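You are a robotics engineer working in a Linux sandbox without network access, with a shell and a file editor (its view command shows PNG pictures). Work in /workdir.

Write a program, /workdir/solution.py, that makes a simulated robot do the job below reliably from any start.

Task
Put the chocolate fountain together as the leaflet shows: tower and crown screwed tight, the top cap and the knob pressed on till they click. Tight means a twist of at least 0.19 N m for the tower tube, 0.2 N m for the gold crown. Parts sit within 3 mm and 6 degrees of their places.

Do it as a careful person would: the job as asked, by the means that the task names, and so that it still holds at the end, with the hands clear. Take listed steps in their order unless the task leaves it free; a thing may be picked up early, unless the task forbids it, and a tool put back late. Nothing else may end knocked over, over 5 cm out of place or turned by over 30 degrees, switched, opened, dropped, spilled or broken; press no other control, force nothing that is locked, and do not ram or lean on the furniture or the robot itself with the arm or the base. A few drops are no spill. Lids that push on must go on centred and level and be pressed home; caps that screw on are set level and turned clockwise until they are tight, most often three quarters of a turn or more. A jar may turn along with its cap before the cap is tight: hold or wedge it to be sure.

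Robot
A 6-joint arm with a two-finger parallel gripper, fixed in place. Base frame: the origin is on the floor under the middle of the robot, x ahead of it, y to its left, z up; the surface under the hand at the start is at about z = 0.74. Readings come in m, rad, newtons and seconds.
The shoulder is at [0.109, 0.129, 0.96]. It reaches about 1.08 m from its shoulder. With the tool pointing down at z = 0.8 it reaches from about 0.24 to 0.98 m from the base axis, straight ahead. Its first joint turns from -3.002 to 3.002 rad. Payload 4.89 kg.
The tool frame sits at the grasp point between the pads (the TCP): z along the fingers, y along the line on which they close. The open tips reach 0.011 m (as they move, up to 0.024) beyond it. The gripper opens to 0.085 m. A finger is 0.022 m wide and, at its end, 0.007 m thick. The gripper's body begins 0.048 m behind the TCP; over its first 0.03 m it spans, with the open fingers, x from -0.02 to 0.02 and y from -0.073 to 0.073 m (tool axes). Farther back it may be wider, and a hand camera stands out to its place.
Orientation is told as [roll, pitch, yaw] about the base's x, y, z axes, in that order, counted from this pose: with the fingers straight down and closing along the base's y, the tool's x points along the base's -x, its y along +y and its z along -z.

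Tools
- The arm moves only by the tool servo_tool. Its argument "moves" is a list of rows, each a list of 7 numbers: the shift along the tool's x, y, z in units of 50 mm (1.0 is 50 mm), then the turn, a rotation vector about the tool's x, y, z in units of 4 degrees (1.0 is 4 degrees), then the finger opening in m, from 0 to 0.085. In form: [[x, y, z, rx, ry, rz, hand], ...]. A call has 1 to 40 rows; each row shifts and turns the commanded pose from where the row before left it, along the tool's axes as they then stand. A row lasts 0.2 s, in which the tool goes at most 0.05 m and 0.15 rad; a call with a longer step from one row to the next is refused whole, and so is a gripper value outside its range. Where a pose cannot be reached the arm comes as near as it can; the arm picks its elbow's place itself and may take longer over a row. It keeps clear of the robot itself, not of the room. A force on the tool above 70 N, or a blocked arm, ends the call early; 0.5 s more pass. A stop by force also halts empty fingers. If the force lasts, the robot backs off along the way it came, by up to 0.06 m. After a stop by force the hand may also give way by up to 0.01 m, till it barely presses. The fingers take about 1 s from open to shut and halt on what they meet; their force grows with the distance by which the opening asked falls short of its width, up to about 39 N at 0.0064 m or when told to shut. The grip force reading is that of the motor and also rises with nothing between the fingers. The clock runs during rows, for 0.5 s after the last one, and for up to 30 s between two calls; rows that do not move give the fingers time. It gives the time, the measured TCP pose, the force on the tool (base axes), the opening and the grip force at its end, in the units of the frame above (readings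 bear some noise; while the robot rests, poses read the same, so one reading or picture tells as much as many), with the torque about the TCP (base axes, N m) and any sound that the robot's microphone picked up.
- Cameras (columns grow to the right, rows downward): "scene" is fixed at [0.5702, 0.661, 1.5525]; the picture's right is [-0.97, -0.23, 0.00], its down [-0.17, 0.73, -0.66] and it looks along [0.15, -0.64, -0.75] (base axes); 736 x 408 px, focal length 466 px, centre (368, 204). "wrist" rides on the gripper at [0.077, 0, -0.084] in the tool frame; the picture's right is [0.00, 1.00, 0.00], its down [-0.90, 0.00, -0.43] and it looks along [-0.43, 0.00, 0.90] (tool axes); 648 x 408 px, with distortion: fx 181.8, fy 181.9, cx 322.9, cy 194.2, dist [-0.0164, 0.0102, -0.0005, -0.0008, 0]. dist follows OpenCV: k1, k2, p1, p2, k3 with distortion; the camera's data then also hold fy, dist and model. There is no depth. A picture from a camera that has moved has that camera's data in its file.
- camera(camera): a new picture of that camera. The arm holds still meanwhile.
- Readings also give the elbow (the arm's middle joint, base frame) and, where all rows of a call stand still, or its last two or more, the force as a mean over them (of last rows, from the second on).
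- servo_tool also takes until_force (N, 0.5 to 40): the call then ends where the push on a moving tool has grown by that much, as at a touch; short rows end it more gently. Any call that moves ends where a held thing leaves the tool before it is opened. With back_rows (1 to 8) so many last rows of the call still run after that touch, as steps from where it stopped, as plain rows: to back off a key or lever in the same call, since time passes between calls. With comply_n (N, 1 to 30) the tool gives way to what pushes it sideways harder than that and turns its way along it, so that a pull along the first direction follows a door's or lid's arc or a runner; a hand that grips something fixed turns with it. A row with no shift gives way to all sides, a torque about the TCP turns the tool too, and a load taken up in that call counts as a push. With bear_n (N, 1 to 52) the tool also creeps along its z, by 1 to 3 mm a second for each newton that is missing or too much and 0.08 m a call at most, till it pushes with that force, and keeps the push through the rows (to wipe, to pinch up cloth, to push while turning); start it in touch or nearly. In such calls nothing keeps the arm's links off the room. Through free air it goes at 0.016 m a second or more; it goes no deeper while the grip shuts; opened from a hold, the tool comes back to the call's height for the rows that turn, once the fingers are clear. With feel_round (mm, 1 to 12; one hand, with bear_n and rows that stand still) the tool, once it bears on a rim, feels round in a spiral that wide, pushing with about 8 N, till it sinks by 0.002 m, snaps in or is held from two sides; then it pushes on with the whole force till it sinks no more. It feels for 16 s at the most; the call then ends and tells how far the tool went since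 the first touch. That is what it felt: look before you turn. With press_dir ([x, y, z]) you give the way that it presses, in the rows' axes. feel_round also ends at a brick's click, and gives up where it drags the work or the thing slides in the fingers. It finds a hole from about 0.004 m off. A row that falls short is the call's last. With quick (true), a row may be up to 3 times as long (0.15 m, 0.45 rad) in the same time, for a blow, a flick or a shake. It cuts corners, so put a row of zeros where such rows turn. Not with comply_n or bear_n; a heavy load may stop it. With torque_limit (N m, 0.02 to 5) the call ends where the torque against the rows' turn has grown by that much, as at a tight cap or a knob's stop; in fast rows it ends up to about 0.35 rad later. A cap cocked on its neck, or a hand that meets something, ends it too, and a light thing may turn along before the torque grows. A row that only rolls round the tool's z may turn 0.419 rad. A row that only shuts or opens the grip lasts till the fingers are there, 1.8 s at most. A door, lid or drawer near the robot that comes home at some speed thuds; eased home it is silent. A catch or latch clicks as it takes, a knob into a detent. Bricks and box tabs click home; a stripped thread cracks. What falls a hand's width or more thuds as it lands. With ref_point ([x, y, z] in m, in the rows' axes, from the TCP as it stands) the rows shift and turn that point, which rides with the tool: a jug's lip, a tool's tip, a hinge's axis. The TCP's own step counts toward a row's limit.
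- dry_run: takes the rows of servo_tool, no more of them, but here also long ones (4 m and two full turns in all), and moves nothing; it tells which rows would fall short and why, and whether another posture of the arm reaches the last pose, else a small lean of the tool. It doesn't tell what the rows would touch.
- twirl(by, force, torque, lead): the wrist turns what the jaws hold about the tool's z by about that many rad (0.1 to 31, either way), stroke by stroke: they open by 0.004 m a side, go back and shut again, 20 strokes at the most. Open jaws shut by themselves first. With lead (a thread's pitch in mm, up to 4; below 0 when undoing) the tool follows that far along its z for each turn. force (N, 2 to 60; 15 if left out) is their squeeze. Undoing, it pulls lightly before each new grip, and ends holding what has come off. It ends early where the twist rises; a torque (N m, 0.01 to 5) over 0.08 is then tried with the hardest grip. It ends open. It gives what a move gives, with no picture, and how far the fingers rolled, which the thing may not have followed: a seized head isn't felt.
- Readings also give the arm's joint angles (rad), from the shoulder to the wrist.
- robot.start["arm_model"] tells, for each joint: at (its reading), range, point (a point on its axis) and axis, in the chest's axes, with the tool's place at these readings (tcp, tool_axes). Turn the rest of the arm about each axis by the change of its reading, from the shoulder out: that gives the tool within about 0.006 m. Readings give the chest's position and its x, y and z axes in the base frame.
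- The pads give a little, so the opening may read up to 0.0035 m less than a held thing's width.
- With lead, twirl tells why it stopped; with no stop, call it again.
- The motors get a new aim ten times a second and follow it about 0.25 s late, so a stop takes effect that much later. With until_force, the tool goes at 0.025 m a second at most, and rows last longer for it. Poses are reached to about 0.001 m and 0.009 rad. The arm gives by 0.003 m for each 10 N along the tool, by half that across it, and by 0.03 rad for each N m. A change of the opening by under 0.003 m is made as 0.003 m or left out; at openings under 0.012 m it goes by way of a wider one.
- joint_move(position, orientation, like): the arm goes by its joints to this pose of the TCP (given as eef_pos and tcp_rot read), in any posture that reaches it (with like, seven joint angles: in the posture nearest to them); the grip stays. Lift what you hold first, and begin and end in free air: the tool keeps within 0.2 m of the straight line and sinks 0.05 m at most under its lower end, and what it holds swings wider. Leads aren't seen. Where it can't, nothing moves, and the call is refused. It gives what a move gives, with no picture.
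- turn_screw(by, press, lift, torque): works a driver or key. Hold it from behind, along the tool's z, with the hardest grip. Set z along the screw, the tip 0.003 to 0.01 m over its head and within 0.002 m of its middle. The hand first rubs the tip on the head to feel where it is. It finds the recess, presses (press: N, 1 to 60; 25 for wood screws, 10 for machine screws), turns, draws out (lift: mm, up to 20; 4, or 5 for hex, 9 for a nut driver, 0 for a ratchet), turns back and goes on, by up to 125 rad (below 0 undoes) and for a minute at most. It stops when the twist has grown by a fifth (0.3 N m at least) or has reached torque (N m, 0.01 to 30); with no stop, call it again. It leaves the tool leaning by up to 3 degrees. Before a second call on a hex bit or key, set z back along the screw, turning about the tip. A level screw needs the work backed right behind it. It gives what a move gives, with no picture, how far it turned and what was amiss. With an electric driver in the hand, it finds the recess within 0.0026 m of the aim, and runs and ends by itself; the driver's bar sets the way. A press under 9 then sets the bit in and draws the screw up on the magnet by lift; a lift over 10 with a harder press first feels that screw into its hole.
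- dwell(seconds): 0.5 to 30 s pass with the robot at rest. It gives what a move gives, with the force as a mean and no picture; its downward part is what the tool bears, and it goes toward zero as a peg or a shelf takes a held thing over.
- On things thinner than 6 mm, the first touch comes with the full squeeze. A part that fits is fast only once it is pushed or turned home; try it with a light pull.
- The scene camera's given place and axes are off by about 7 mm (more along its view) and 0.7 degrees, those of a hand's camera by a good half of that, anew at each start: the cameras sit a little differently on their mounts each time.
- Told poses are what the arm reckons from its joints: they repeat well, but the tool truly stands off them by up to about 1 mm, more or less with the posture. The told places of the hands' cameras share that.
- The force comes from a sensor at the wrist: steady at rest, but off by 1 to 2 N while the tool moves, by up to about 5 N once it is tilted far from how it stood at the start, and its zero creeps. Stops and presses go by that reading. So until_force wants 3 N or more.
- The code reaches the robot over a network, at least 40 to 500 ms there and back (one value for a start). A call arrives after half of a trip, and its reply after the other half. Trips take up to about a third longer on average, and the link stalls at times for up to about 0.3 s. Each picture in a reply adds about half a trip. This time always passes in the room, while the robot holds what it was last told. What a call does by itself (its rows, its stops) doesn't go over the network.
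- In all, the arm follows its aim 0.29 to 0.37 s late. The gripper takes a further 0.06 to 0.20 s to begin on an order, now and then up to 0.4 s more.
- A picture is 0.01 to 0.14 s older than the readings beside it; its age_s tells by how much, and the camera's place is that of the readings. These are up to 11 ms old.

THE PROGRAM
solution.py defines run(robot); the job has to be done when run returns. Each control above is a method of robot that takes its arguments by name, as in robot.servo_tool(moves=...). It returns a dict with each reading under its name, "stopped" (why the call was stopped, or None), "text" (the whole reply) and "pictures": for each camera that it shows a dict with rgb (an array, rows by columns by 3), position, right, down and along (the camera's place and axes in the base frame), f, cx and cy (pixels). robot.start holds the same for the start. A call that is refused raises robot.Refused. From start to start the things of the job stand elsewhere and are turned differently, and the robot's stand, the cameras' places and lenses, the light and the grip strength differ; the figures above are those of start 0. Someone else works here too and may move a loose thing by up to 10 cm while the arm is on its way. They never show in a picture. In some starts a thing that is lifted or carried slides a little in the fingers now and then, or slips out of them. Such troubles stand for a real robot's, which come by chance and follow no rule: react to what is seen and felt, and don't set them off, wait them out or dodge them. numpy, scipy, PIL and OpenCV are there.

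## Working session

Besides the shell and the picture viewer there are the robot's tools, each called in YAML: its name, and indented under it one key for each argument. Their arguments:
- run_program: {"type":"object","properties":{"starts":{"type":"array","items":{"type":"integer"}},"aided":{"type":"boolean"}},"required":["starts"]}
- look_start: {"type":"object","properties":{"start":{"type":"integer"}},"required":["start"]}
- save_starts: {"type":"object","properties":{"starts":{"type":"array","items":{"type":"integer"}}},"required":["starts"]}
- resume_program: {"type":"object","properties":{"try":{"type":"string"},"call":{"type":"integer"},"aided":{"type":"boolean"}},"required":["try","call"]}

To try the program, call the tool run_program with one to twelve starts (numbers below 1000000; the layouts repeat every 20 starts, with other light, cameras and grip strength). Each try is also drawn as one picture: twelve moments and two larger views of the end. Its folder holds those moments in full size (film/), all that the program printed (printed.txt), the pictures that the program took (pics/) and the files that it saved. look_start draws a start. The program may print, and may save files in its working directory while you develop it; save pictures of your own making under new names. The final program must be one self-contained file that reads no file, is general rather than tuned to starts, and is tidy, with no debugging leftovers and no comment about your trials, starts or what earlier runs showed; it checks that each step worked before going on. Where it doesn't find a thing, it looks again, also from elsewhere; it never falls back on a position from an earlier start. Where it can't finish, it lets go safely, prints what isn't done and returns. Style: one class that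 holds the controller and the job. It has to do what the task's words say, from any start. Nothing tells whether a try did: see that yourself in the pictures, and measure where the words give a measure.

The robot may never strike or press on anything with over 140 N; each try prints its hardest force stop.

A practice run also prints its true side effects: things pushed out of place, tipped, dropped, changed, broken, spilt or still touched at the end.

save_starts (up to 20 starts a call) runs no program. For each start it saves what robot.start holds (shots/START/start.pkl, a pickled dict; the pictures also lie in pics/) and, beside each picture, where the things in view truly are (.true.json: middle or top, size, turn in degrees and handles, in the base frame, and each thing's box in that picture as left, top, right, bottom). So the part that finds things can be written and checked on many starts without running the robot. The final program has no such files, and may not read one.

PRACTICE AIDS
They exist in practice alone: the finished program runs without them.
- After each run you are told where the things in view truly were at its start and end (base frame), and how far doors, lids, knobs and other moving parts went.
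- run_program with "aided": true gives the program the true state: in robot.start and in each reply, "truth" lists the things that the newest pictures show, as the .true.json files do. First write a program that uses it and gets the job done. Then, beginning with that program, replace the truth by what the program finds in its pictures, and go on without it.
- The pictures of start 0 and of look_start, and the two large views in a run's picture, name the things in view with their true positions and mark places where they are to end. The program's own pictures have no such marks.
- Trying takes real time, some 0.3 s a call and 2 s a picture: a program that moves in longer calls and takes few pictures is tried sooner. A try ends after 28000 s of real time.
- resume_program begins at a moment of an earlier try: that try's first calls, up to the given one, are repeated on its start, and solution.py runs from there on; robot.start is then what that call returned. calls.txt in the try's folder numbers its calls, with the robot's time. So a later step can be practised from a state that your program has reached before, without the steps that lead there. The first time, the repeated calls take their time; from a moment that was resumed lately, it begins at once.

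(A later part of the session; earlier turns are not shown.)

View /tmp/v/a.png

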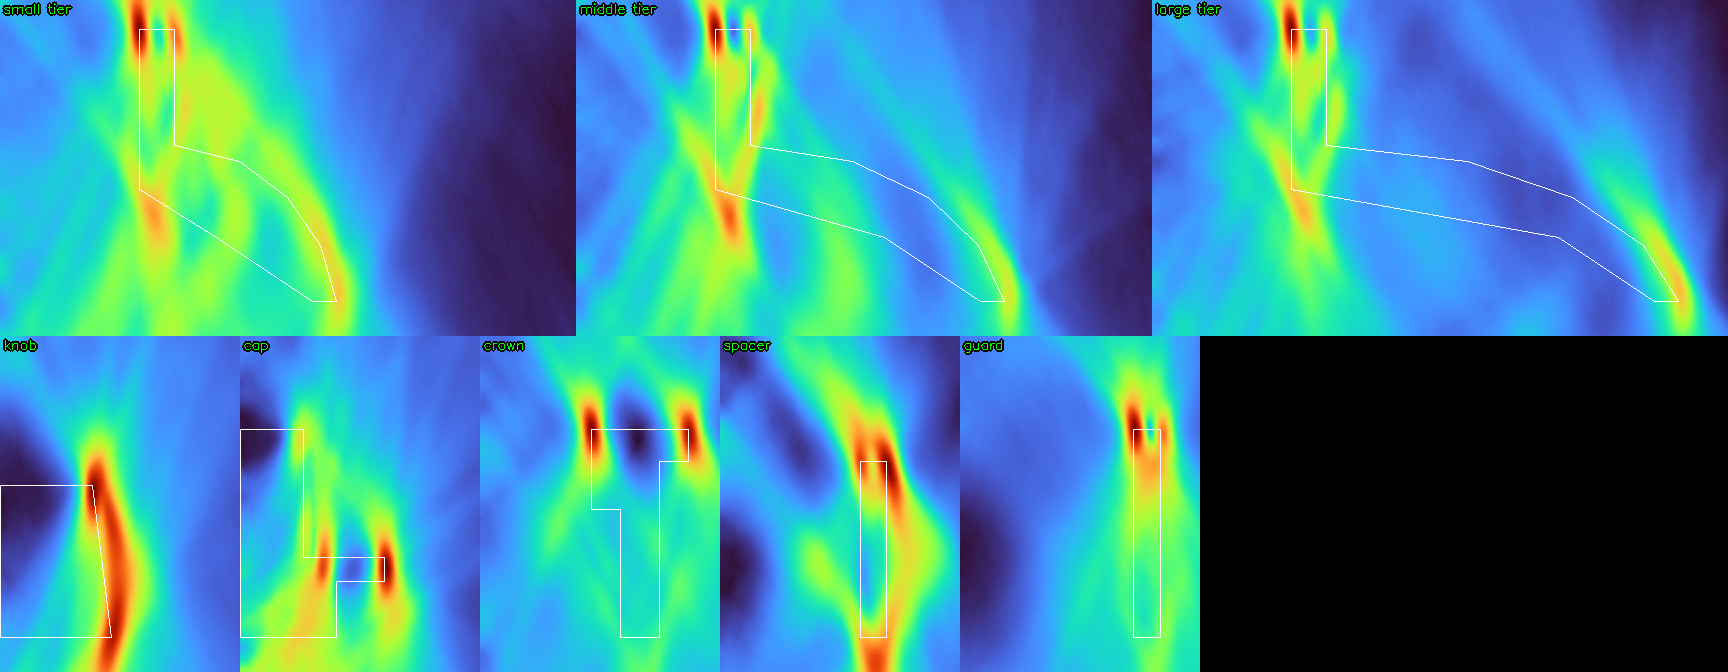

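```bash
cd /workdir && ls dev runs && wc -l dev/*.py && cat dev/fountain.py
```

```text
dev:
__pycache__
fountain.py
harness.py
lib.py
mont.py
off.py
sim.py
truth.py
vis.py

runs:
002_start1
003_start0
004_start18
005_start10
006_start7
007_start12
008_start12
009_start12
010_start12
011_start12
012_start12
013_start12
014_start0
014_start13
014_start4
015_start1
015_start10
015_start11
015_start12
015_start14
015_start2
015_start3
015_start5
015_start6
015_start7
015_start8
015_start9
016_start15
016_start16
016_start17
016_start18
016_start19
  750 dev/fountain.py
   20 dev/harness.py
   68 dev/lib.py
    8 dev/mont.py
   63 dev/off.py
   16 dev/sim.py
    8 dev/truth.py
   83 dev/vis.py
 1016 total
"""Puts the chocolate fountain together.

Everything is found by matching wire models to the edges in the pictures. Grasps, views and
routes are chosen from many candidates with a model of the arm and of what stands around.
Lengths are in metres, except in the tables of shapes, which are in millimetres.
"""
from itertools import product
from types import SimpleNamespace as Record

import cv2
import numpy as np
from scipy.spatial.transform import Rotation, Slerp

MM = 0.001
DEG = np.pi / 180
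UP = np.array([0.0, 0.0, 1.0])
DOWNWARD = np.diag([-1.0, 1.0, -1.0])
TABLE = 0.74
OPEN = 0.085

ARM_FOOT = np.array([0.06, 0.0])
UPPER_ARM, FOREARM, WRIST_SIDE, WRIST_AHEAD, TOOL = 0.425, 0.392, 0.134, 0.1, 0.242
JOINT_LOW = np.array([-2.9, -1.6, 0.2, -1.1, 0.45, -2.98])
JOINT_HIGH = np.array([2.9, 1.9, 2.7, 4.7, 2.7, 2.98])
LENS = np.array([0.077, 0.0, -0.084])

STANDING = [0.01, 0.01, 0.002, 1e-4, 1e-4, 0.05]
LOOSE = [0.01, 0.01, 0.006, 0.2, 0.2, 0.2]
EDGE_NOISE = 1.0
CELL = 0.5 * MM
APRON = 60 * MM


def unit(v):
    return v / np.maximum(np.linalg.norm(v, axis=-1, keepdims=True), 1e-12)


def turn(vector):
    """Rotation matrices for rotation vectors of any leading shape."""
    vector = np.asarray(vector, float)
    return Rotation.from_rotvec(vector.reshape(-1, 3)).as_matrix().reshape(vector.shape + (3,))


def about(axis, angle):
    return turn(np.multiply.outer(angle, np.eye(3)['xyz'.index(axis)]))


def ramp(value, zero, one):
    return np.clip((value - zero) / (one - zero), 0, 1)


def angle_between(a, b):
    return np.arccos(np.clip(np.sum(unit(a) * unit(b), -1), -1, 1))


def shape(section, half_width=None, rims=(), faint=(), walls=(), lines=(), colour=None, spots=()):
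    """A body: its section is turned about z, or drawn out along y by half_width each way.

    rims are circles (radius, height), walls are chains of (radius, height) that give
    silhouettes, lines are straight edges. The result holds a table of signed distances.
    """
    section = np.array(section, float) * MM
    outlines = [section] if half_width else [section, section * [-1, 1]]
    low = np.min(outlines, (0, 1)) - APRON
    size = np.ceil((np.max(outlines, (0, 1)) + APRON - low) / CELL).astype(int)
    solid = np.zeros(size[::-1], np.uint8)
    for outline in outlines:
        cv2.fillPoly(solid, [np.round((outline - low) / CELL).astype(np.int32)], 1)
    inside = cv2.distanceTransform(solid, cv2.DIST_L2, 5)
    outside = cv2.distanceTransform(1 - solid, cv2.DIST_L2, 5)
    points, tangents, strips = [np.zeros((0, 3))], [np.zeros((0, 3))], [np.zeros((0, 4))]
    for radius, height in (*rims, *faint):
        a = np.linspace(0, 2 * np.pi, int(14 + radius * 0.9), endpoint=False)
        points.append(np.c_[radius * np.cos(a), radius * np.sin(a), height + 0 * a] * MM)
        tangents.append(np.c_[-np.sin(a), np.cos(a), 0 * a])
    for a, b in np.array(lines, float).reshape(-1, 2, 3):
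        n = int(np.clip(np.linalg.norm(b - a) / 5, 3, 24))
        points.append((a + np.outer(np.arange(n) + 0.5, b - a) / n) * MM)
        tangents.append(np.tile(unit(b - a), (n, 1)))
    for chain in walls:
        for a, b in zip(np.array(chain[:-1], float), np.array(chain[1:], float)):
            n = int(np.ceil(np.linalg.norm(b - a) / 5))
            strips.append(np.c_[(a + np.outer(np.arange(n) + 0.5, b - a) / n) * MM, np.tile(unit(b - a), (n, 1))])
    half_width = half_width * MM if half_width else 0.0
    chain = np.vstack([np.linspace(a, b, 1 + int(np.linalg.norm(b - a) / 0.02), endpoint=False)
                       for a, b in zip(section, np.roll(section, -1, 0))])
    skin = np.insert(chain, 1, 0, axis=1)
    if half_width:
        skin = skin + np.linspace(-half_width, half_width, 8)[:, None, None] * [0, 1, 0]
    else:
        skin = skin[skin[:, 0] >= section[:, 0].max() / 3] @ about('z', np.arange(12) * np.pi / 6)
    centre = (np.min(outlines, (0, 1)) + np.max(outlines, (0, 1))) / 2
    return Record(section=section, half_width=half_width, low=low, height=section[:, 1].max(),
                  distances=(outside - np.maximum(inside - 1, 0)) * CELL,
                  middle=np.array([centre[0], 0, centre[1]]),
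                  reach=np.hypot(np.linalg.norm(section - centre, axis=1).max(), half_width),
                  points=np.vstack(points), tangents=np.vstack(tangents), strips=np.vstack(strips),
                  plain=sum(map(len, points[:len(points) - len(faint)])), skin=skin.reshape(-1, 3), colour=colour, spots=np.reshape(spots, (-1, 3)) * MM)


def around(radius, height, count=10):
    return [(radius * np.cos(a), radius * np.sin(a), height) for a in np.arange(count) * 2 * np.pi / count]


def loop(*corners):
    return [(a, b) for a, b in zip(corners, corners[1:] + corners[:1])]


def ring(bore, radius, height, colour):
    return shape([(bore, 0), (radius, 0), (radius, height), (bore, height)],
                 rims=[(bore, height), (radius, height)], faint=[(bore, 0), (radius, 0)],
                 walls=[[(radius, 0), (radius, height)]], colour=colour, spots=around((bore + radius) / 2, height * 0.7))


def tier(radius):
    dome = [(21.7 + (radius - 21.7) * r, h) for r, h in ((1, 0), (0.9, 7), (0.7, 13), (0.4, 17.5), (0, 19.5))]
    return shape(dome + [(21.7, 34), (17.3, 34), (17.3, 14), (radius - 15, 8), (radius - 3, 0)],
                 rims=[(17.3, 34), (21.7, 34), (radius, 0)], faint=[(21.7, 19.5), (17.3, 14)],
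                 walls=[dome + [(21.7, 34)]], colour='grey', spots=around(*dome[3]))


def board(length, width):
    x, y = length / 2, width / 2
    return shape([(-x, 0), (x, 0), (x, 8), (-x, 8)], y, lines=loop((-x, -y, 8), (x, -y, 8), (x, y, 8), (-x, y, 8)),
                 colour='blue', spots=list(product((8 - x, 0, x - 8), (8 - y, 0, y - 8), (8,))))


SHAPES = {
    'bowl': shape([(0, 0), (72, 0), (72, 50), (95.8, 96), (95.8, 98), (89, 98), (66, 60), (20.85, 60),
                   (20.85, 74), (18.4, 74), (18.4, 62), (0, 62)], rims=[(95.8, 98), (89, 98)]),
    'control box': shape([(-152, 0), (-60, 0), (-60, 32), (-152, 32)], 32,
                         lines=loop((-92, -32, 32), (-152, -32, 32), (-152, 32, 32), (-92, 32, 32))[:3],
                         colour='black', spots=list(product((-144, -132, -120), (-24, -12, 12, 24), (32,)))),
    'leaflet': shape([(0, 0), (193, 0), (145, 263), (142, 265)], 210,
                     lines=loop((0, -210, 1), (142, -210, 265), (142, 210, 265), (0, 210, 1)), colour='white',
                     spots=[(142 * k, y, 265 * k) for k in (0.04, 0.35, 0.65, 0.96) for y in (-200, -100, 0, 100, 200)]),
    'tier board': board(240, 220),
    'peg board': board(220, 200),
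    'auger': shape([(0, 0), (11, 0), (12, 18), (12, 165), (0, 178)], rims=[(11, 0), (11, 18)],
                   walls=[[(11, 0), (11, 18)]]),
    'tube': shape([(14, 0), (17, 0), (17, 54), (20, 54), (20, 58), (17, 58), (17, 172), (14, 172)],
                  rims=[(17, 172), (20, 54), (20, 58), (17, 0)], faint=[(14, 172), (14, 0)],
                  walls=[[(17, 0), (17, 54)], [(17, 58), (17, 172)]],
                  colour='grey', spots=[(0, 0, h) for h in range(6, 172, 16)]),
    'guard': ring(21.6, 24.9, 26, None),
    'spacer': ring(17.4, 20.65, 22, 'black'),
    'large tier': tier(65.7),
    'middle tier': tier(53.4),
    'small tier': tier(41.9),
    'crown': shape([(17.5, 0), (22.3, 0), (22.3, 22), (25.9, 22), (25.9, 26), (13.8, 26), (13.8, 16), (17.5, 16)],
                   rims=[(25.9, 26), (13.8, 26)], faint=[(22.3, 0), (13.8, 16)], walls=[[(22.3, 0), (22.3, 22)]],
                   colour='gold', spots=around(20, 24)),
    'cap': shape([(0, 0), (12, 0), (12, 7), (18, 7), (18, 10), (7.8, 10), (7.8, 26), (0, 26)],
                 rims=[(18, 10)], faint=[(7.8, 26), (7.8, 10)], walls=[[(7.8, 10), (7.8, 26)]],
                 colour='white', spots=around(14.5, 10) + around(3, 26, 3)),
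    'knob': shape([(0, 0), (13.85, 0), (11.5, 19), (0, 19)], rims=[(11.5, 19), (13.85, 0)],
                  walls=[[(13.85, 0), (11.5, 19)]], colour='red', spots=around(8, 12)),
}


def thing(kind, pos, rot=np.eye(3)):
    return Record(kind=kind, shape=SHAPES[kind], pos=np.array(pos, float), rot=np.array(rot, float))


def middle(body):
    return body.pos + body.rot @ body.shape.middle


def distance(body, points):
    """Signed distances from points to a thing."""
    form, local = body.shape, (points - body.pos) @ body.rot
    across = local[..., 0] if form.half_width else np.hypot(local[..., 0], local[..., 1])
    u, v = (across - form.low[0]) / CELL, (local[..., 2] - form.low[1]) / CELL
    rows, columns = form.distances.shape
    column, row = np.clip(u + 0.5, 0, columns - 1).astype(int), np.clip(v + 0.5, 0, rows - 1).astype(int)
    flat, beyond = form.distances[row, column], np.hypot(u - column, v - row) * CELL
    flat = np.where(beyond > CELL, np.hypot(flat, beyond), flat)
    if not form.half_width:
        return flat
    side = np.abs(local[..., 1]) - form.half_width
    return np.where((flat > 0) & (side > 0), np.hypot(flat, side), np.maximum(flat, side))


def finger_tip(opening):
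    """How far the finger tips reach beyond the TCP."""
    return np.sqrt(0.0571 ** 2 - (opening / 2 - 0.0049) ** 2) - 0.032


def hand_balls(opening):
    """Balls (x, y, z, radius) that cover the hand, in the tool frame."""
    half, tip = opening / 2 / MM, finger_tip(opening) / MM
    swing = np.arcsin(37.6 / 57.1) - np.arcsin((half - 4.9) / 57.1)
    knuckle = np.array([30.6, -83]) + 31.8 * np.array([np.cos(swing - 0.13), np.sin(swing - 0.13)])
    joint, inner = np.array([half + 25.7, tip - 51]), np.array([half + 7.8, tip - 44.6])
    side = [(x, half + 3.5, tip - z, 3.5) for x in (-7.5, 0, 7.5) for z in (3.5, 9, 15, 21, 27, 33)]
    side += [(x, half + y, tip, 0) for x in (-11, 11) for y in (1, 6)]
    side += [(x, half + 7, tip - z, radius) for x in (-5, 5) for z, radius in ((20, 5), (31, 6))]
    for a, b, xs, radius, n in ((inner, joint, (-7, 7), 8, 3), (joint, knuckle, (-7, 7), 8, 5),
                                (knuckle, (30.6, -83), (0,), 10, 3), (inner, (12.7, -76.6), (-13, 0, 13), 7, 6)):
        side += [(x, y, z, radius) for x in xs for y, z in np.linspace(a, b, n)]
    side += [(x, 14, -64, 16) for x in (-4, 4)] + [(0, 12, -94, 30), (-43, 7, -95, 13), (-43, 7, -110, 13)]
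    side += [(-55, 17, -84, 0)]
    side = np.array(side, float)
    middle = [(0, 0, -64, 17), (0, 0, -125, 40), (0, 0, -150, 40), (0, 0, -175, 42), (0, 0, -205, 46),
              (55, 0, -116, 12), (84, 0, -98, 23)]
    return np.vstack([side, side * [1, -1, 1, 1], middle]) * MM


class Unfinished(Exception):
    """A step of the job can't be done."""


class Fountain:
    """Controller and job."""

    def __init__(self, robot):
        self.robot = robot
        self.shoulder = np.append(ARM_FOOT, robot.start['chest position'][2])
        self.opening = OPEN
        self.mount = np.zeros(6)
        self.balance = np.ones(3)
        self.table = TABLE
        self.floor = TABLE + 0.19
        self.things = {}
        self.held = None
        self.read(robot.start)

    # ------------------------------------------------------------------ arm model

    def forward(self, q):
        """TCP places and axes, and balls that cover the arm, for joint angles (..., 6)."""
        q = np.asarray(q, float)
        angles = np.moveaxis(q, -1, 0)[..., None]
        out = np.cos(angles[0]) * [1, 0, 0] + np.sin(angles[0]) * [0, 1, 0]
        left = np.cross(UP, out)

        def along(a):
            return np.sin(a) * out + np.cos(a) * UP

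        pitch = angles[1] + angles[2] - angles[3]
        ahead = along(pitch + np.pi / 2)
        z = np.cos(angles[4]) * left - np.sin(angles[4]) * along(pitch)
        x = -np.cos(angles[5]) * ahead - np.sin(angles[5]) * np.cross(z, ahead)
        elbow = self.shoulder + UPPER_ARM * along(angles[1])
        wrist = elbow + FOREARM * along(angles[1] + angles[2])
        second = wrist + WRIST_SIDE * left
        third = second + WRIST_AHEAD * ahead
        balls = [(elbow + (self.shoulder - elbow) * k / 8 + 0.138 * left, 0.062) for k in range(5)]
        balls += [(elbow + (wrist - elbow) * k / 12 + 0.007 * left, 0.062 if k < 3 else 0.047) for k in range(13)]
        balls += [(wrist + k * left, 0.048) for k in (-0.02, 0.04, 0.08)] + [(elbow + 0.07 * left, 0.065)]
        balls += [(second + k * ahead, 0.048) for k in (-0.025, 0.015, 0.055)]
        balls += [(third + k * z, 0.048) for k in (-0.025, 0.01)]
        return Record(pos=third + TOOL * z, rot=np.stack([x, np.cross(z, x), z], -1),
                      centres=np.stack([b[0] for b in balls], -2), radii=np.array([b[1] for b in balls]))

    def inverse(self, pos, rot):
        """Joint angles in the elbow-up posture for TCP poses; NaN where there are none."""
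        z = rot[..., 2]
        third = pos - TOOL * z - self.shoulder
        with np.errstate(invalid='ignore'):
            q1 = np.arctan2(third[..., 1], third[..., 0]) - np.arcsin(WRIST_SIDE / np.hypot(third[..., 0], third[..., 1]))
            out = np.stack([np.cos(q1), np.sin(q1), 0 * q1], -1)
            q5 = np.arccos(np.clip(np.sum(z * np.cross(UP, out), -1), -1, 1))
            pitch = np.arctan2(-np.sum(z * out, -1), -z[..., 2] + 0 * q1)
            ahead = np.cos(pitch)[..., None] * out - np.sin(pitch)[..., None] * UP
            wrist = third - WRIST_AHEAD * ahead
            a, b = np.sum(wrist * out, -1), wrist[..., 2]
            q3 = np.arccos((a * a + b * b - UPPER_ARM ** 2 - FOREARM ** 2) / (2 * UPPER_ARM * FOREARM))
        q2 = np.arctan2(a, b) - np.arctan2(FOREARM * np.sin(q3), UPPER_ARM + FOREARM * np.cos(q3))
        q6 = np.arctan2(-np.sum(rot[..., 0] * np.cross(z, ahead), -1), -np.sum(rot[..., 0] * ahead, -1))
        return np.stack([q1, q2, q3, q2 + q3 - pitch, q5, q6], -1)

    @staticmethod
    def allowed(q):
        pitch = q[..., 1] + q[..., 2] - q[..., 3]
        return np.all((q > JOINT_LOW) & (q < JOINT_HIGH), -1) & (pitch > -2.1) & (pitch < 1.1)

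    def gaps(self, q, balls, skip=()):
        """The least gap, up to 5 cm, between the robot and its surroundings in each posture."""
        arm = self.forward(np.reshape(q, (-1, 6)))
        centres = np.concatenate([arm.pos[:, None] + balls[:, :3] @ arm.rot.transpose(0, 2, 1), arm.centres], 1)
        radii = np.concatenate([balls[:, 3], arm.radii])
        bottoms = centres[..., 2] - radii
< truncated lines 338-567 >
...+ agreed.sum(1), count + visible.sum(1)
        return total / np.maximum(count, 0.9 * agreed.shape[1] * min(len(views), 2)) * self.colouring(form, views, pos, rot)

    def matches(self, body, seen, reach):
        """Edges found within reach pixels of a thing's outline: points, planes, misses and weights."""
        points, tangents = self.outline(body, seen)
        pixels, visible, normals = self.project(seen, points, tangents)
        points, pixels, normals = points[visible], pixels[visible], normals[visible]
        if not len(points):
            return points, points, np.zeros(0), np.zeros(0)
        offsets = np.linspace(-1, 1, 2 * int(np.ceil(reach * 2 + 2)) + 1) * np.ceil(reach * 2 + 2) / 2
        across = pixels[:, None] + normals[:, None] * offsets
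        profile = sum(cv2.remap(seen.rgb, p.real.astype(np.float32), p.imag.astype(np.float32), cv2.INTER_CUBIC)
                      for p in (across + k * 1j * normals[:, None] for k in (-0.7, 0.7))) / 2
        slope = np.linalg.norm(profile[:, 2:] - profile[:, :-2], axis=2)
        peaks = (slope[:, 1:-1] >= slope[:, :-2]) & (slope[:, 1:-1] >= slope[:, 2:])
        merit = peaks * np.sqrt(slope[:, 1:-1]) * np.exp(-(offsets[2:-2] / reach) ** 2)
        best, each = merit.argmax(1) + 1, np.arange(len(points))
        before, peak, after = slope[each, best - 1], slope[each, best], slope[each, best + 1]
        misses = offsets[best + 1] + 0.25 * np.clip((before - after) / np.minimum(before - 2 * peak + after, -1e-6), -1, 1)
        aligned = (self.pick(seen.edges, pixels + normals * misses) * normals.conj() ** 2).real
        weights = (merit.max(1) > 0) * np.clip((peak - 3) / 20, 0, 1) * np.clip(aligned * 2, 0, 1)
        eye, facing = self.eye(seen)
        local = (points - eye) @ facing
        slant = -(normals.real * local[:, 0] + normals.imag * local[:, 1]) / local[:, 2]
        planes = np.c_[normals.real, normals.imag, slant] * (seen.lens[0, 0] / local[:, 2:]) @ facing.T
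        return points, planes, misses, weights

    def adjust(self, bodies, views, spread, reaches, frame=np.eye(3), calibrate=False):
        """Moves things till their outlines lie on the pictures' edges.

        spread tells how far their places and turns may be off along the axes of frame. With
        calibrate, the hand camera's seat on its mount is fitted along with them.
        """
        stiffness = np.diag(1 / np.square(np.append(np.tile(spread, len(bodies)), [0.005] * 3 + [0.01] * 3 if calibrate else [])))
        moved = np.append(np.zeros(6 * len(bodies)), self.mount if calibrate else [])
        for reach in reaches:
            pivots, found = [middle(body) for body in bodies], []
            for (k, body), seen in product(enumerate(bodies), views):
                points, planes, misses, weights = self.matches(body, seen, reach)
                slopes = np.zeros((len(points), len(moved)))
                slopes[:, 6 * k:6 * k + 6] = np.c_[planes @ frame, np.cross(points - pivots[k], planes) @ frame]
                if calibrate:
                    eye, facing = self.eye(seen)
                    slopes[:, -6:] = -np.c_[planes @ facing, np.cross(points - eye, planes) @ facing]
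                found.append((slopes, misses, weights))
            slopes, misses, weights = map(np.concatenate, zip(*found))
            change = np.zeros(len(moved))
            for scale in (reach, reach / 2, reach / 3, reach / 3):
                weighted = slopes.T * (weights / (1 + ((misses - slopes @ change) / scale) ** 2) / EDGE_NOISE ** 2)
                change = np.linalg.solve(weighted @ slopes + stiffness, weighted @ misses - stiffness @ moved)
            moved += change
            for body, pivot, step in zip(bodies, pivots, change.reshape(-1, 6)):
                twist = turn(frame @ step[3:])
                body.pos, body.rot = pivot + frame @ step[:3] + twist @ (body.pos - pivot), twist @ body.rot
            if calibrate:
                self.mount = moved[-6:].copy()

    def fit(self, guess, views, spread, reaches=(3, 2, 1.5, 1.2, 1.2), frame=np.eye(3)):
        """A fitted copy of a thing, with its score."""
        body = thing(guess.kind, guess.pos, guess.rot)
        self.adjust([body], views, spread, reaches, frame)
        body.score = self.score(body, views)
        return body

    # ------------------------------------------------------------------ finding the base and the leaflet

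    def best_upright(self, kind, views, places, yaws, blur, spread, tries=4):
        """The best fit of an upright thing among the given places and turns."""
        pos, yaw = np.broadcast_arrays(places, np.asarray(yaws, float)[..., None])
        pos, yaw = pos.reshape(-1, 3), yaw.reshape(-1, 3)[:, 0]
        scores = self.sweep(kind, views, pos, about('z', yaw), blur)
        fits = []
        for _ in range(tries):
            best = scores.argmax()
            fits.append(self.fit(thing(kind, pos[best], about('z', yaw[best])), views, spread, (2 * blur + 2, 2 * blur + 2, blur + 2, 3, 2, 1.5)))
            scores[(np.linalg.norm(pos - pos[best], axis=1) < 0.025) & (np.abs(yaw - yaw[best]) < 0.2)] = -1
        return max(fits, key=lambda body: body.score)

    def grid(self, centre, half, pitch, rot=np.eye(3)):
        """Places on the table within a rectangle."""
        x, y = np.meshgrid(*(np.arange(-size, size + 1e-9, pitch) for size in half))
        return [centre[0], centre[1], self.table] + np.c_[x.ravel(), y.ravel(), np.zeros(x.size)] @ rot.T

    def spot_bowl(self, seen):
        places = self.grid(self.shoulder, (1.1, 1.1), 0.006)
        span = np.linalg.norm(places[:, :2] - ARM_FOOT, axis=1)
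        places = places[(span > 0.3) & (span < 1.05) & self.project(seen, places + 0.098 * UP)[1]]
        if not len(places):
            return None
        return self.best_upright('bowl', [seen], places, 0.0, 1.5, [0.02, 0.02, 0.02, 0.02, 0.02, 1e-3])

    def spot_board(self, kind, side, views):
        box = self.things['control box']
        places = self.grid(box.pos + box.rot @ [0, 0.25 * side, 0], (0.1, 0.1), 0.008)
        yaws = np.arctan2(box.rot[1, 0], box.rot[0, 0]) + np.arange(-42, 43, 3) * DEG
        return self.best_upright(kind, views, places[:, None], yaws, 3, [0.02, 0.02, 1e-4, 1e-4, 1e-4, 0.1], 2)

    def spot_leaflet(self, views):
        yaws = np.arange(0, 360, 4) * DEG
        offsets = self.grid((0.22, 0), (0.09, 0.17), 0.012)
        places = self.things['bowl'].pos * [1, 1, 0] + offsets @ about('z', -yaws)
        return self.best_upright('leaflet', views, places, yaws[:, None], 3, [0.03, 0.03, 0.01, 0.02, 0.02, 0.1], 8)

    def spot_box(self, views):
        return self.best_upright('control box', self.without(views, [self.things['bowl']]), self.things['bowl'].pos, np.arange(0, 360, 2) * DEG, 1,
                                 [0.003, 0.003, 1e-4, 1e-4, 1e-4, 0.05])

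    def peer(self, target, span, earlier=(), liked=None, skip=()):
        """Takes the hand camera to about span from a point and returns its view, or None.

        It looks from above if it can, and from another side than the earlier views did.
        liked is the tool's preferred turn.
        """
        rot = about('z', np.arange(0, 360, 15) * DEG)[:, None] @ DOWNWARD @ about('y', np.array([0, 15, 30, 45, 60, -20]) * DEG)
        rot = np.vstack([rot.reshape(-1, 3, 3), self.rot[None]] + ([] if liked is None else [liked[None]]))
        rays = np.array([(-np.tan(e * DEG), np.tan(s * DEG), 1) for e in (12, 24) for s in (0, -22, 22)])
        rays = np.vstack([unit(rays) * size for size in (1, 1.2, 1.5)])
        rot, rays = np.repeat(rot, len(rays), 0), np.tile(rays, (len(rot), 1))
        back = -np.einsum('nij,nj->ni', rot, rays) * span
        q = self.inverse(target + back - rot @ LENS, rot)
        cost = np.square(np.maximum(angle_between(back, UP) - 0.3, 0) / 0.35) + 4 * (np.linalg.norm(rays, axis=1) - 1)
        cost += 0.5 * np.abs(rays[:, 1]) + np.abs(q - self.joints) @ [0.5, 0.5, 0.5, 0.5, 0.5, 0.4]
        if liked is not None:
            cost += 6 * Rotation.from_matrix(liked.T @ rot).magnitude()
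        for seen in earlier:
            cost += np.square(np.maximum(0.7 - angle_between(back, self.eye(seen)[0] - target), 0) / 0.25)
        order = np.flatnonzero(self.allowed(q))
        balls = self.moving_balls()
        for batch in np.array_split(order[np.argsort(cost[order])], len(order) // 60 + 1):
            sight = target + back[batch, None] * np.linspace(0.15, 1, 30)[:, None]
            clear = self.gaps(q[batch], balls) > 0.015
            for name, body in self.things.items():
                if name not in skip:
                    clear &= distance(body, sight).min(1, initial=1) > 0.006
            for k in batch[clear][:3]:
                if self.travel(q[k]):
                    return self.look()
        return None

    def calibrate(self):
        """Measures the bowl from all round, and with it how the hand camera sits."""
        bowl, views = self.things['bowl'], []
        facing = about('z', np.arctan2(*(bowl.pos[1::-1] - ARM_FOOT[::-1])))
        for yaw, lean in ((0, 35), (-80, 0), (0, -20), (80, 0), (150, 0)):
            seen = self.peer(bowl.pos + 0.098 * UP, 0.23, liked=facing @ about('z', yaw * DEG) @ DOWNWARD @ about('y', lean * DEG))
            views += [seen] if seen else []
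        self.solve_mount(views)
        return views

    def solve_mount(self, views):
        places = self.grid(self.things['bowl'].pos, (0.12, 0.12), 0.004)
        equations, values = [np.diag([0, 0, 0.5, 0.2, 0.2, 0.2, 0.1, 0.1, 0.1])], [np.eye(9)[2] * 0.5 * (TABLE + 0.098)]
        for seen in views:
            spread = [0.02, 0.02, 0.02, 0.01, 0.01, 1e-4]
            bowl = self.best_upright('bowl', [seen], places, 0.0, 2, spread, 1)
            near = self.grid(bowl.pos, (0.012, 0.012), 0.0015) + np.arange(-0.018, 0.02, 0.003)[:, None, None] * UP
            bowl = self.best_upright('bowl', [seen], near, 0.0, 0, spread, 1)
            if bowl.score > 0.6:
                centre = bowl.pos + 0.098 * bowl.rot[:, 2]
                equations.append(np.c_[np.eye(3), -seen.told_rot, np.cross(centre - seen.told_pos, seen.told_rot.T).T])
                values.append(centre)
        if len(values) < 4:
            raise Unfinished('the bowl was not seen well enough')
        solution = np.linalg.lstsq(np.vstack(equations), np.concatenate(values), rcond=None)[0]
        self.mount = solution[3:]
        self.things['bowl'] = thing('bowl', solution[:3] - 0.098 * UP)
        self.adjust([self.things['bowl']], views, STANDING, (2, 1.5, 1.2, 1.2), calibrate=True)
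        basin = self.things['bowl'].pos + np.array(around(78, 80, 24)) * MM
        steel = np.median(np.vstack([self.pick(seen.rgb, self.project(seen, basin)[0]) for seen in views]), 0)
        self.balance = steel.mean() / steel * [1.02, 1, 0.98]

    def without(self, views, bodies):
        """Copies of views in which the given things are blanked out."""
        copies = []
        for seen in views:
            free, (eye, facing) = seen.free.copy(), self.eye(seen)
            for body in bodies:
                points = body.pos + body.shape.skin @ body.rot.T
                pixels = self.project(seen, points[(points - eye) @ facing[:, 2] > 0.02])[0]
                if len(pixels) > 2:
                    hull = cv2.convexHull(np.c_[pixels.real, pixels.imag].round().astype(np.int32))
                    cv2.fillConvexPoly(free, hull, 0)
            copies.append(Record(**{**vars(seen), 'free': free}))
        return copies

    def overview(self):
        """Views of the table on both sides of the base."""
        box = self.things['control box']
        spots = [(-0.06, 0.16), (-0.06, 0.33), (0.1, 0.33), (0.1, 0.16), (0.1, -0.15), (0.1, -0.32), (-0.06, -0.32), (-0.06, -0.15)]
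        views = [self.peer(box.pos + box.rot @ [x, y, 0.02], 0.3, skip=self.things.keys() - {'leaflet'}) for x, y in spots]
        return [seen for seen in views if seen]

    # ------------------------------------------------------------------ finding the parts

    def nearest(self, views, point, count):
        """The views that show a point largest."""
        views = [seen for seen in views if self.project(seen, point[None])[1][0]]
        return sorted(views, key=lambda seen: np.linalg.norm(self.eye(seen)[0] - point) / seen.lens[0, 0])[:count]

    def busy(self, views, places, share):
        """The given share of the places round which the pictures have the most edges."""
        total = count = 0
        for seen in views:
            pixels, visible = self.project(seen, places + 0.025 * UP)
            blur = 0.012 * seen.lens[0, 0] / (self.eye(seen)[0][2] - self.table)
            total = total + self.pick(cv2.GaussianBlur(np.abs(seen.edges), (0, 0), blur), pixels) * visible
            count = count + visible
        return places[np.argsort(-total / (count + 0.5))[:int(share * len(places))]]

    def refine(self, guess, views, lean):
        """A thing's best pose near a guess, leaning from it by up to lean."""
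        form, views = guess.shape, self.nearest(views, middle(guess), 6)
        if not views:
            return Record(**vars(guess), score=0.0)
        pivot = np.array([0, 0, form.height / 2 if form.height > 0.1 else form.height * 0.8])
        leans = [(0, 0, 0)] + around(lean / 3, 0, 6) + around(lean * 2 / 3, 0, 10) + around(lean, 0, 12)
        shifts = np.array(list(product((-3, 0, 3), (-3, 0, 3), (-6, -2, 2, 6)))) * MM
        rot = np.tile(guess.rot @ turn(leans), (len(shifts), 1, 1))
        pos = guess.pos + guess.rot @ pivot + np.repeat(shifts, len(leans), 0) - rot @ pivot
        scores = self.sweep(guess.kind, views, pos, rot, 1).reshape(len(shifts), -1)
        starts = {scores[:, 0].argmax() * len(leans), scores.argmax()}
        return max((self.fit(thing(guess.kind, pos[k], rot[k]), views, LOOSE, (2.5, 2, 1.5, 1.2)) for k in starts),
                   key=lambda body: body.score)

    def candidates(self, kind, views, places, count, lying=False):
        """Fitted poses of a part at the places that look most like it, best first."""
        form = SHAPES[kind]
        turns = about('z', np.arange(0, 360, 6) * DEG) @ about('y', np.pi / 2) if lying else np.eye(3)[None]
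        rest = form.section[:, 0].max() + 0.003 if lying else form.height / 2 + 0.006
        centres, rot = np.repeat(places + rest * UP, len(turns), 0), np.tile(turns, (len(places), 1, 1))
        pos = centres - rot @ form.middle
        scores, found = self.sweep(kind, views, pos, rot, 1.5), []
        for _ in range(min(count, len(scores))):
            best = scores.argmax()
            found.append(self.refine(thing(kind, pos[best], rot[best]), views, (8 if form.height > 0.1 else 28) * DEG))
            scores[(np.linalg.norm(centres - centres[best], axis=1) < 0.015) & (rot[:, :, 2] @ rot[best, :, 2] > 0.9)] = -1
        return sorted(found, key=lambda body: -body.score)
```

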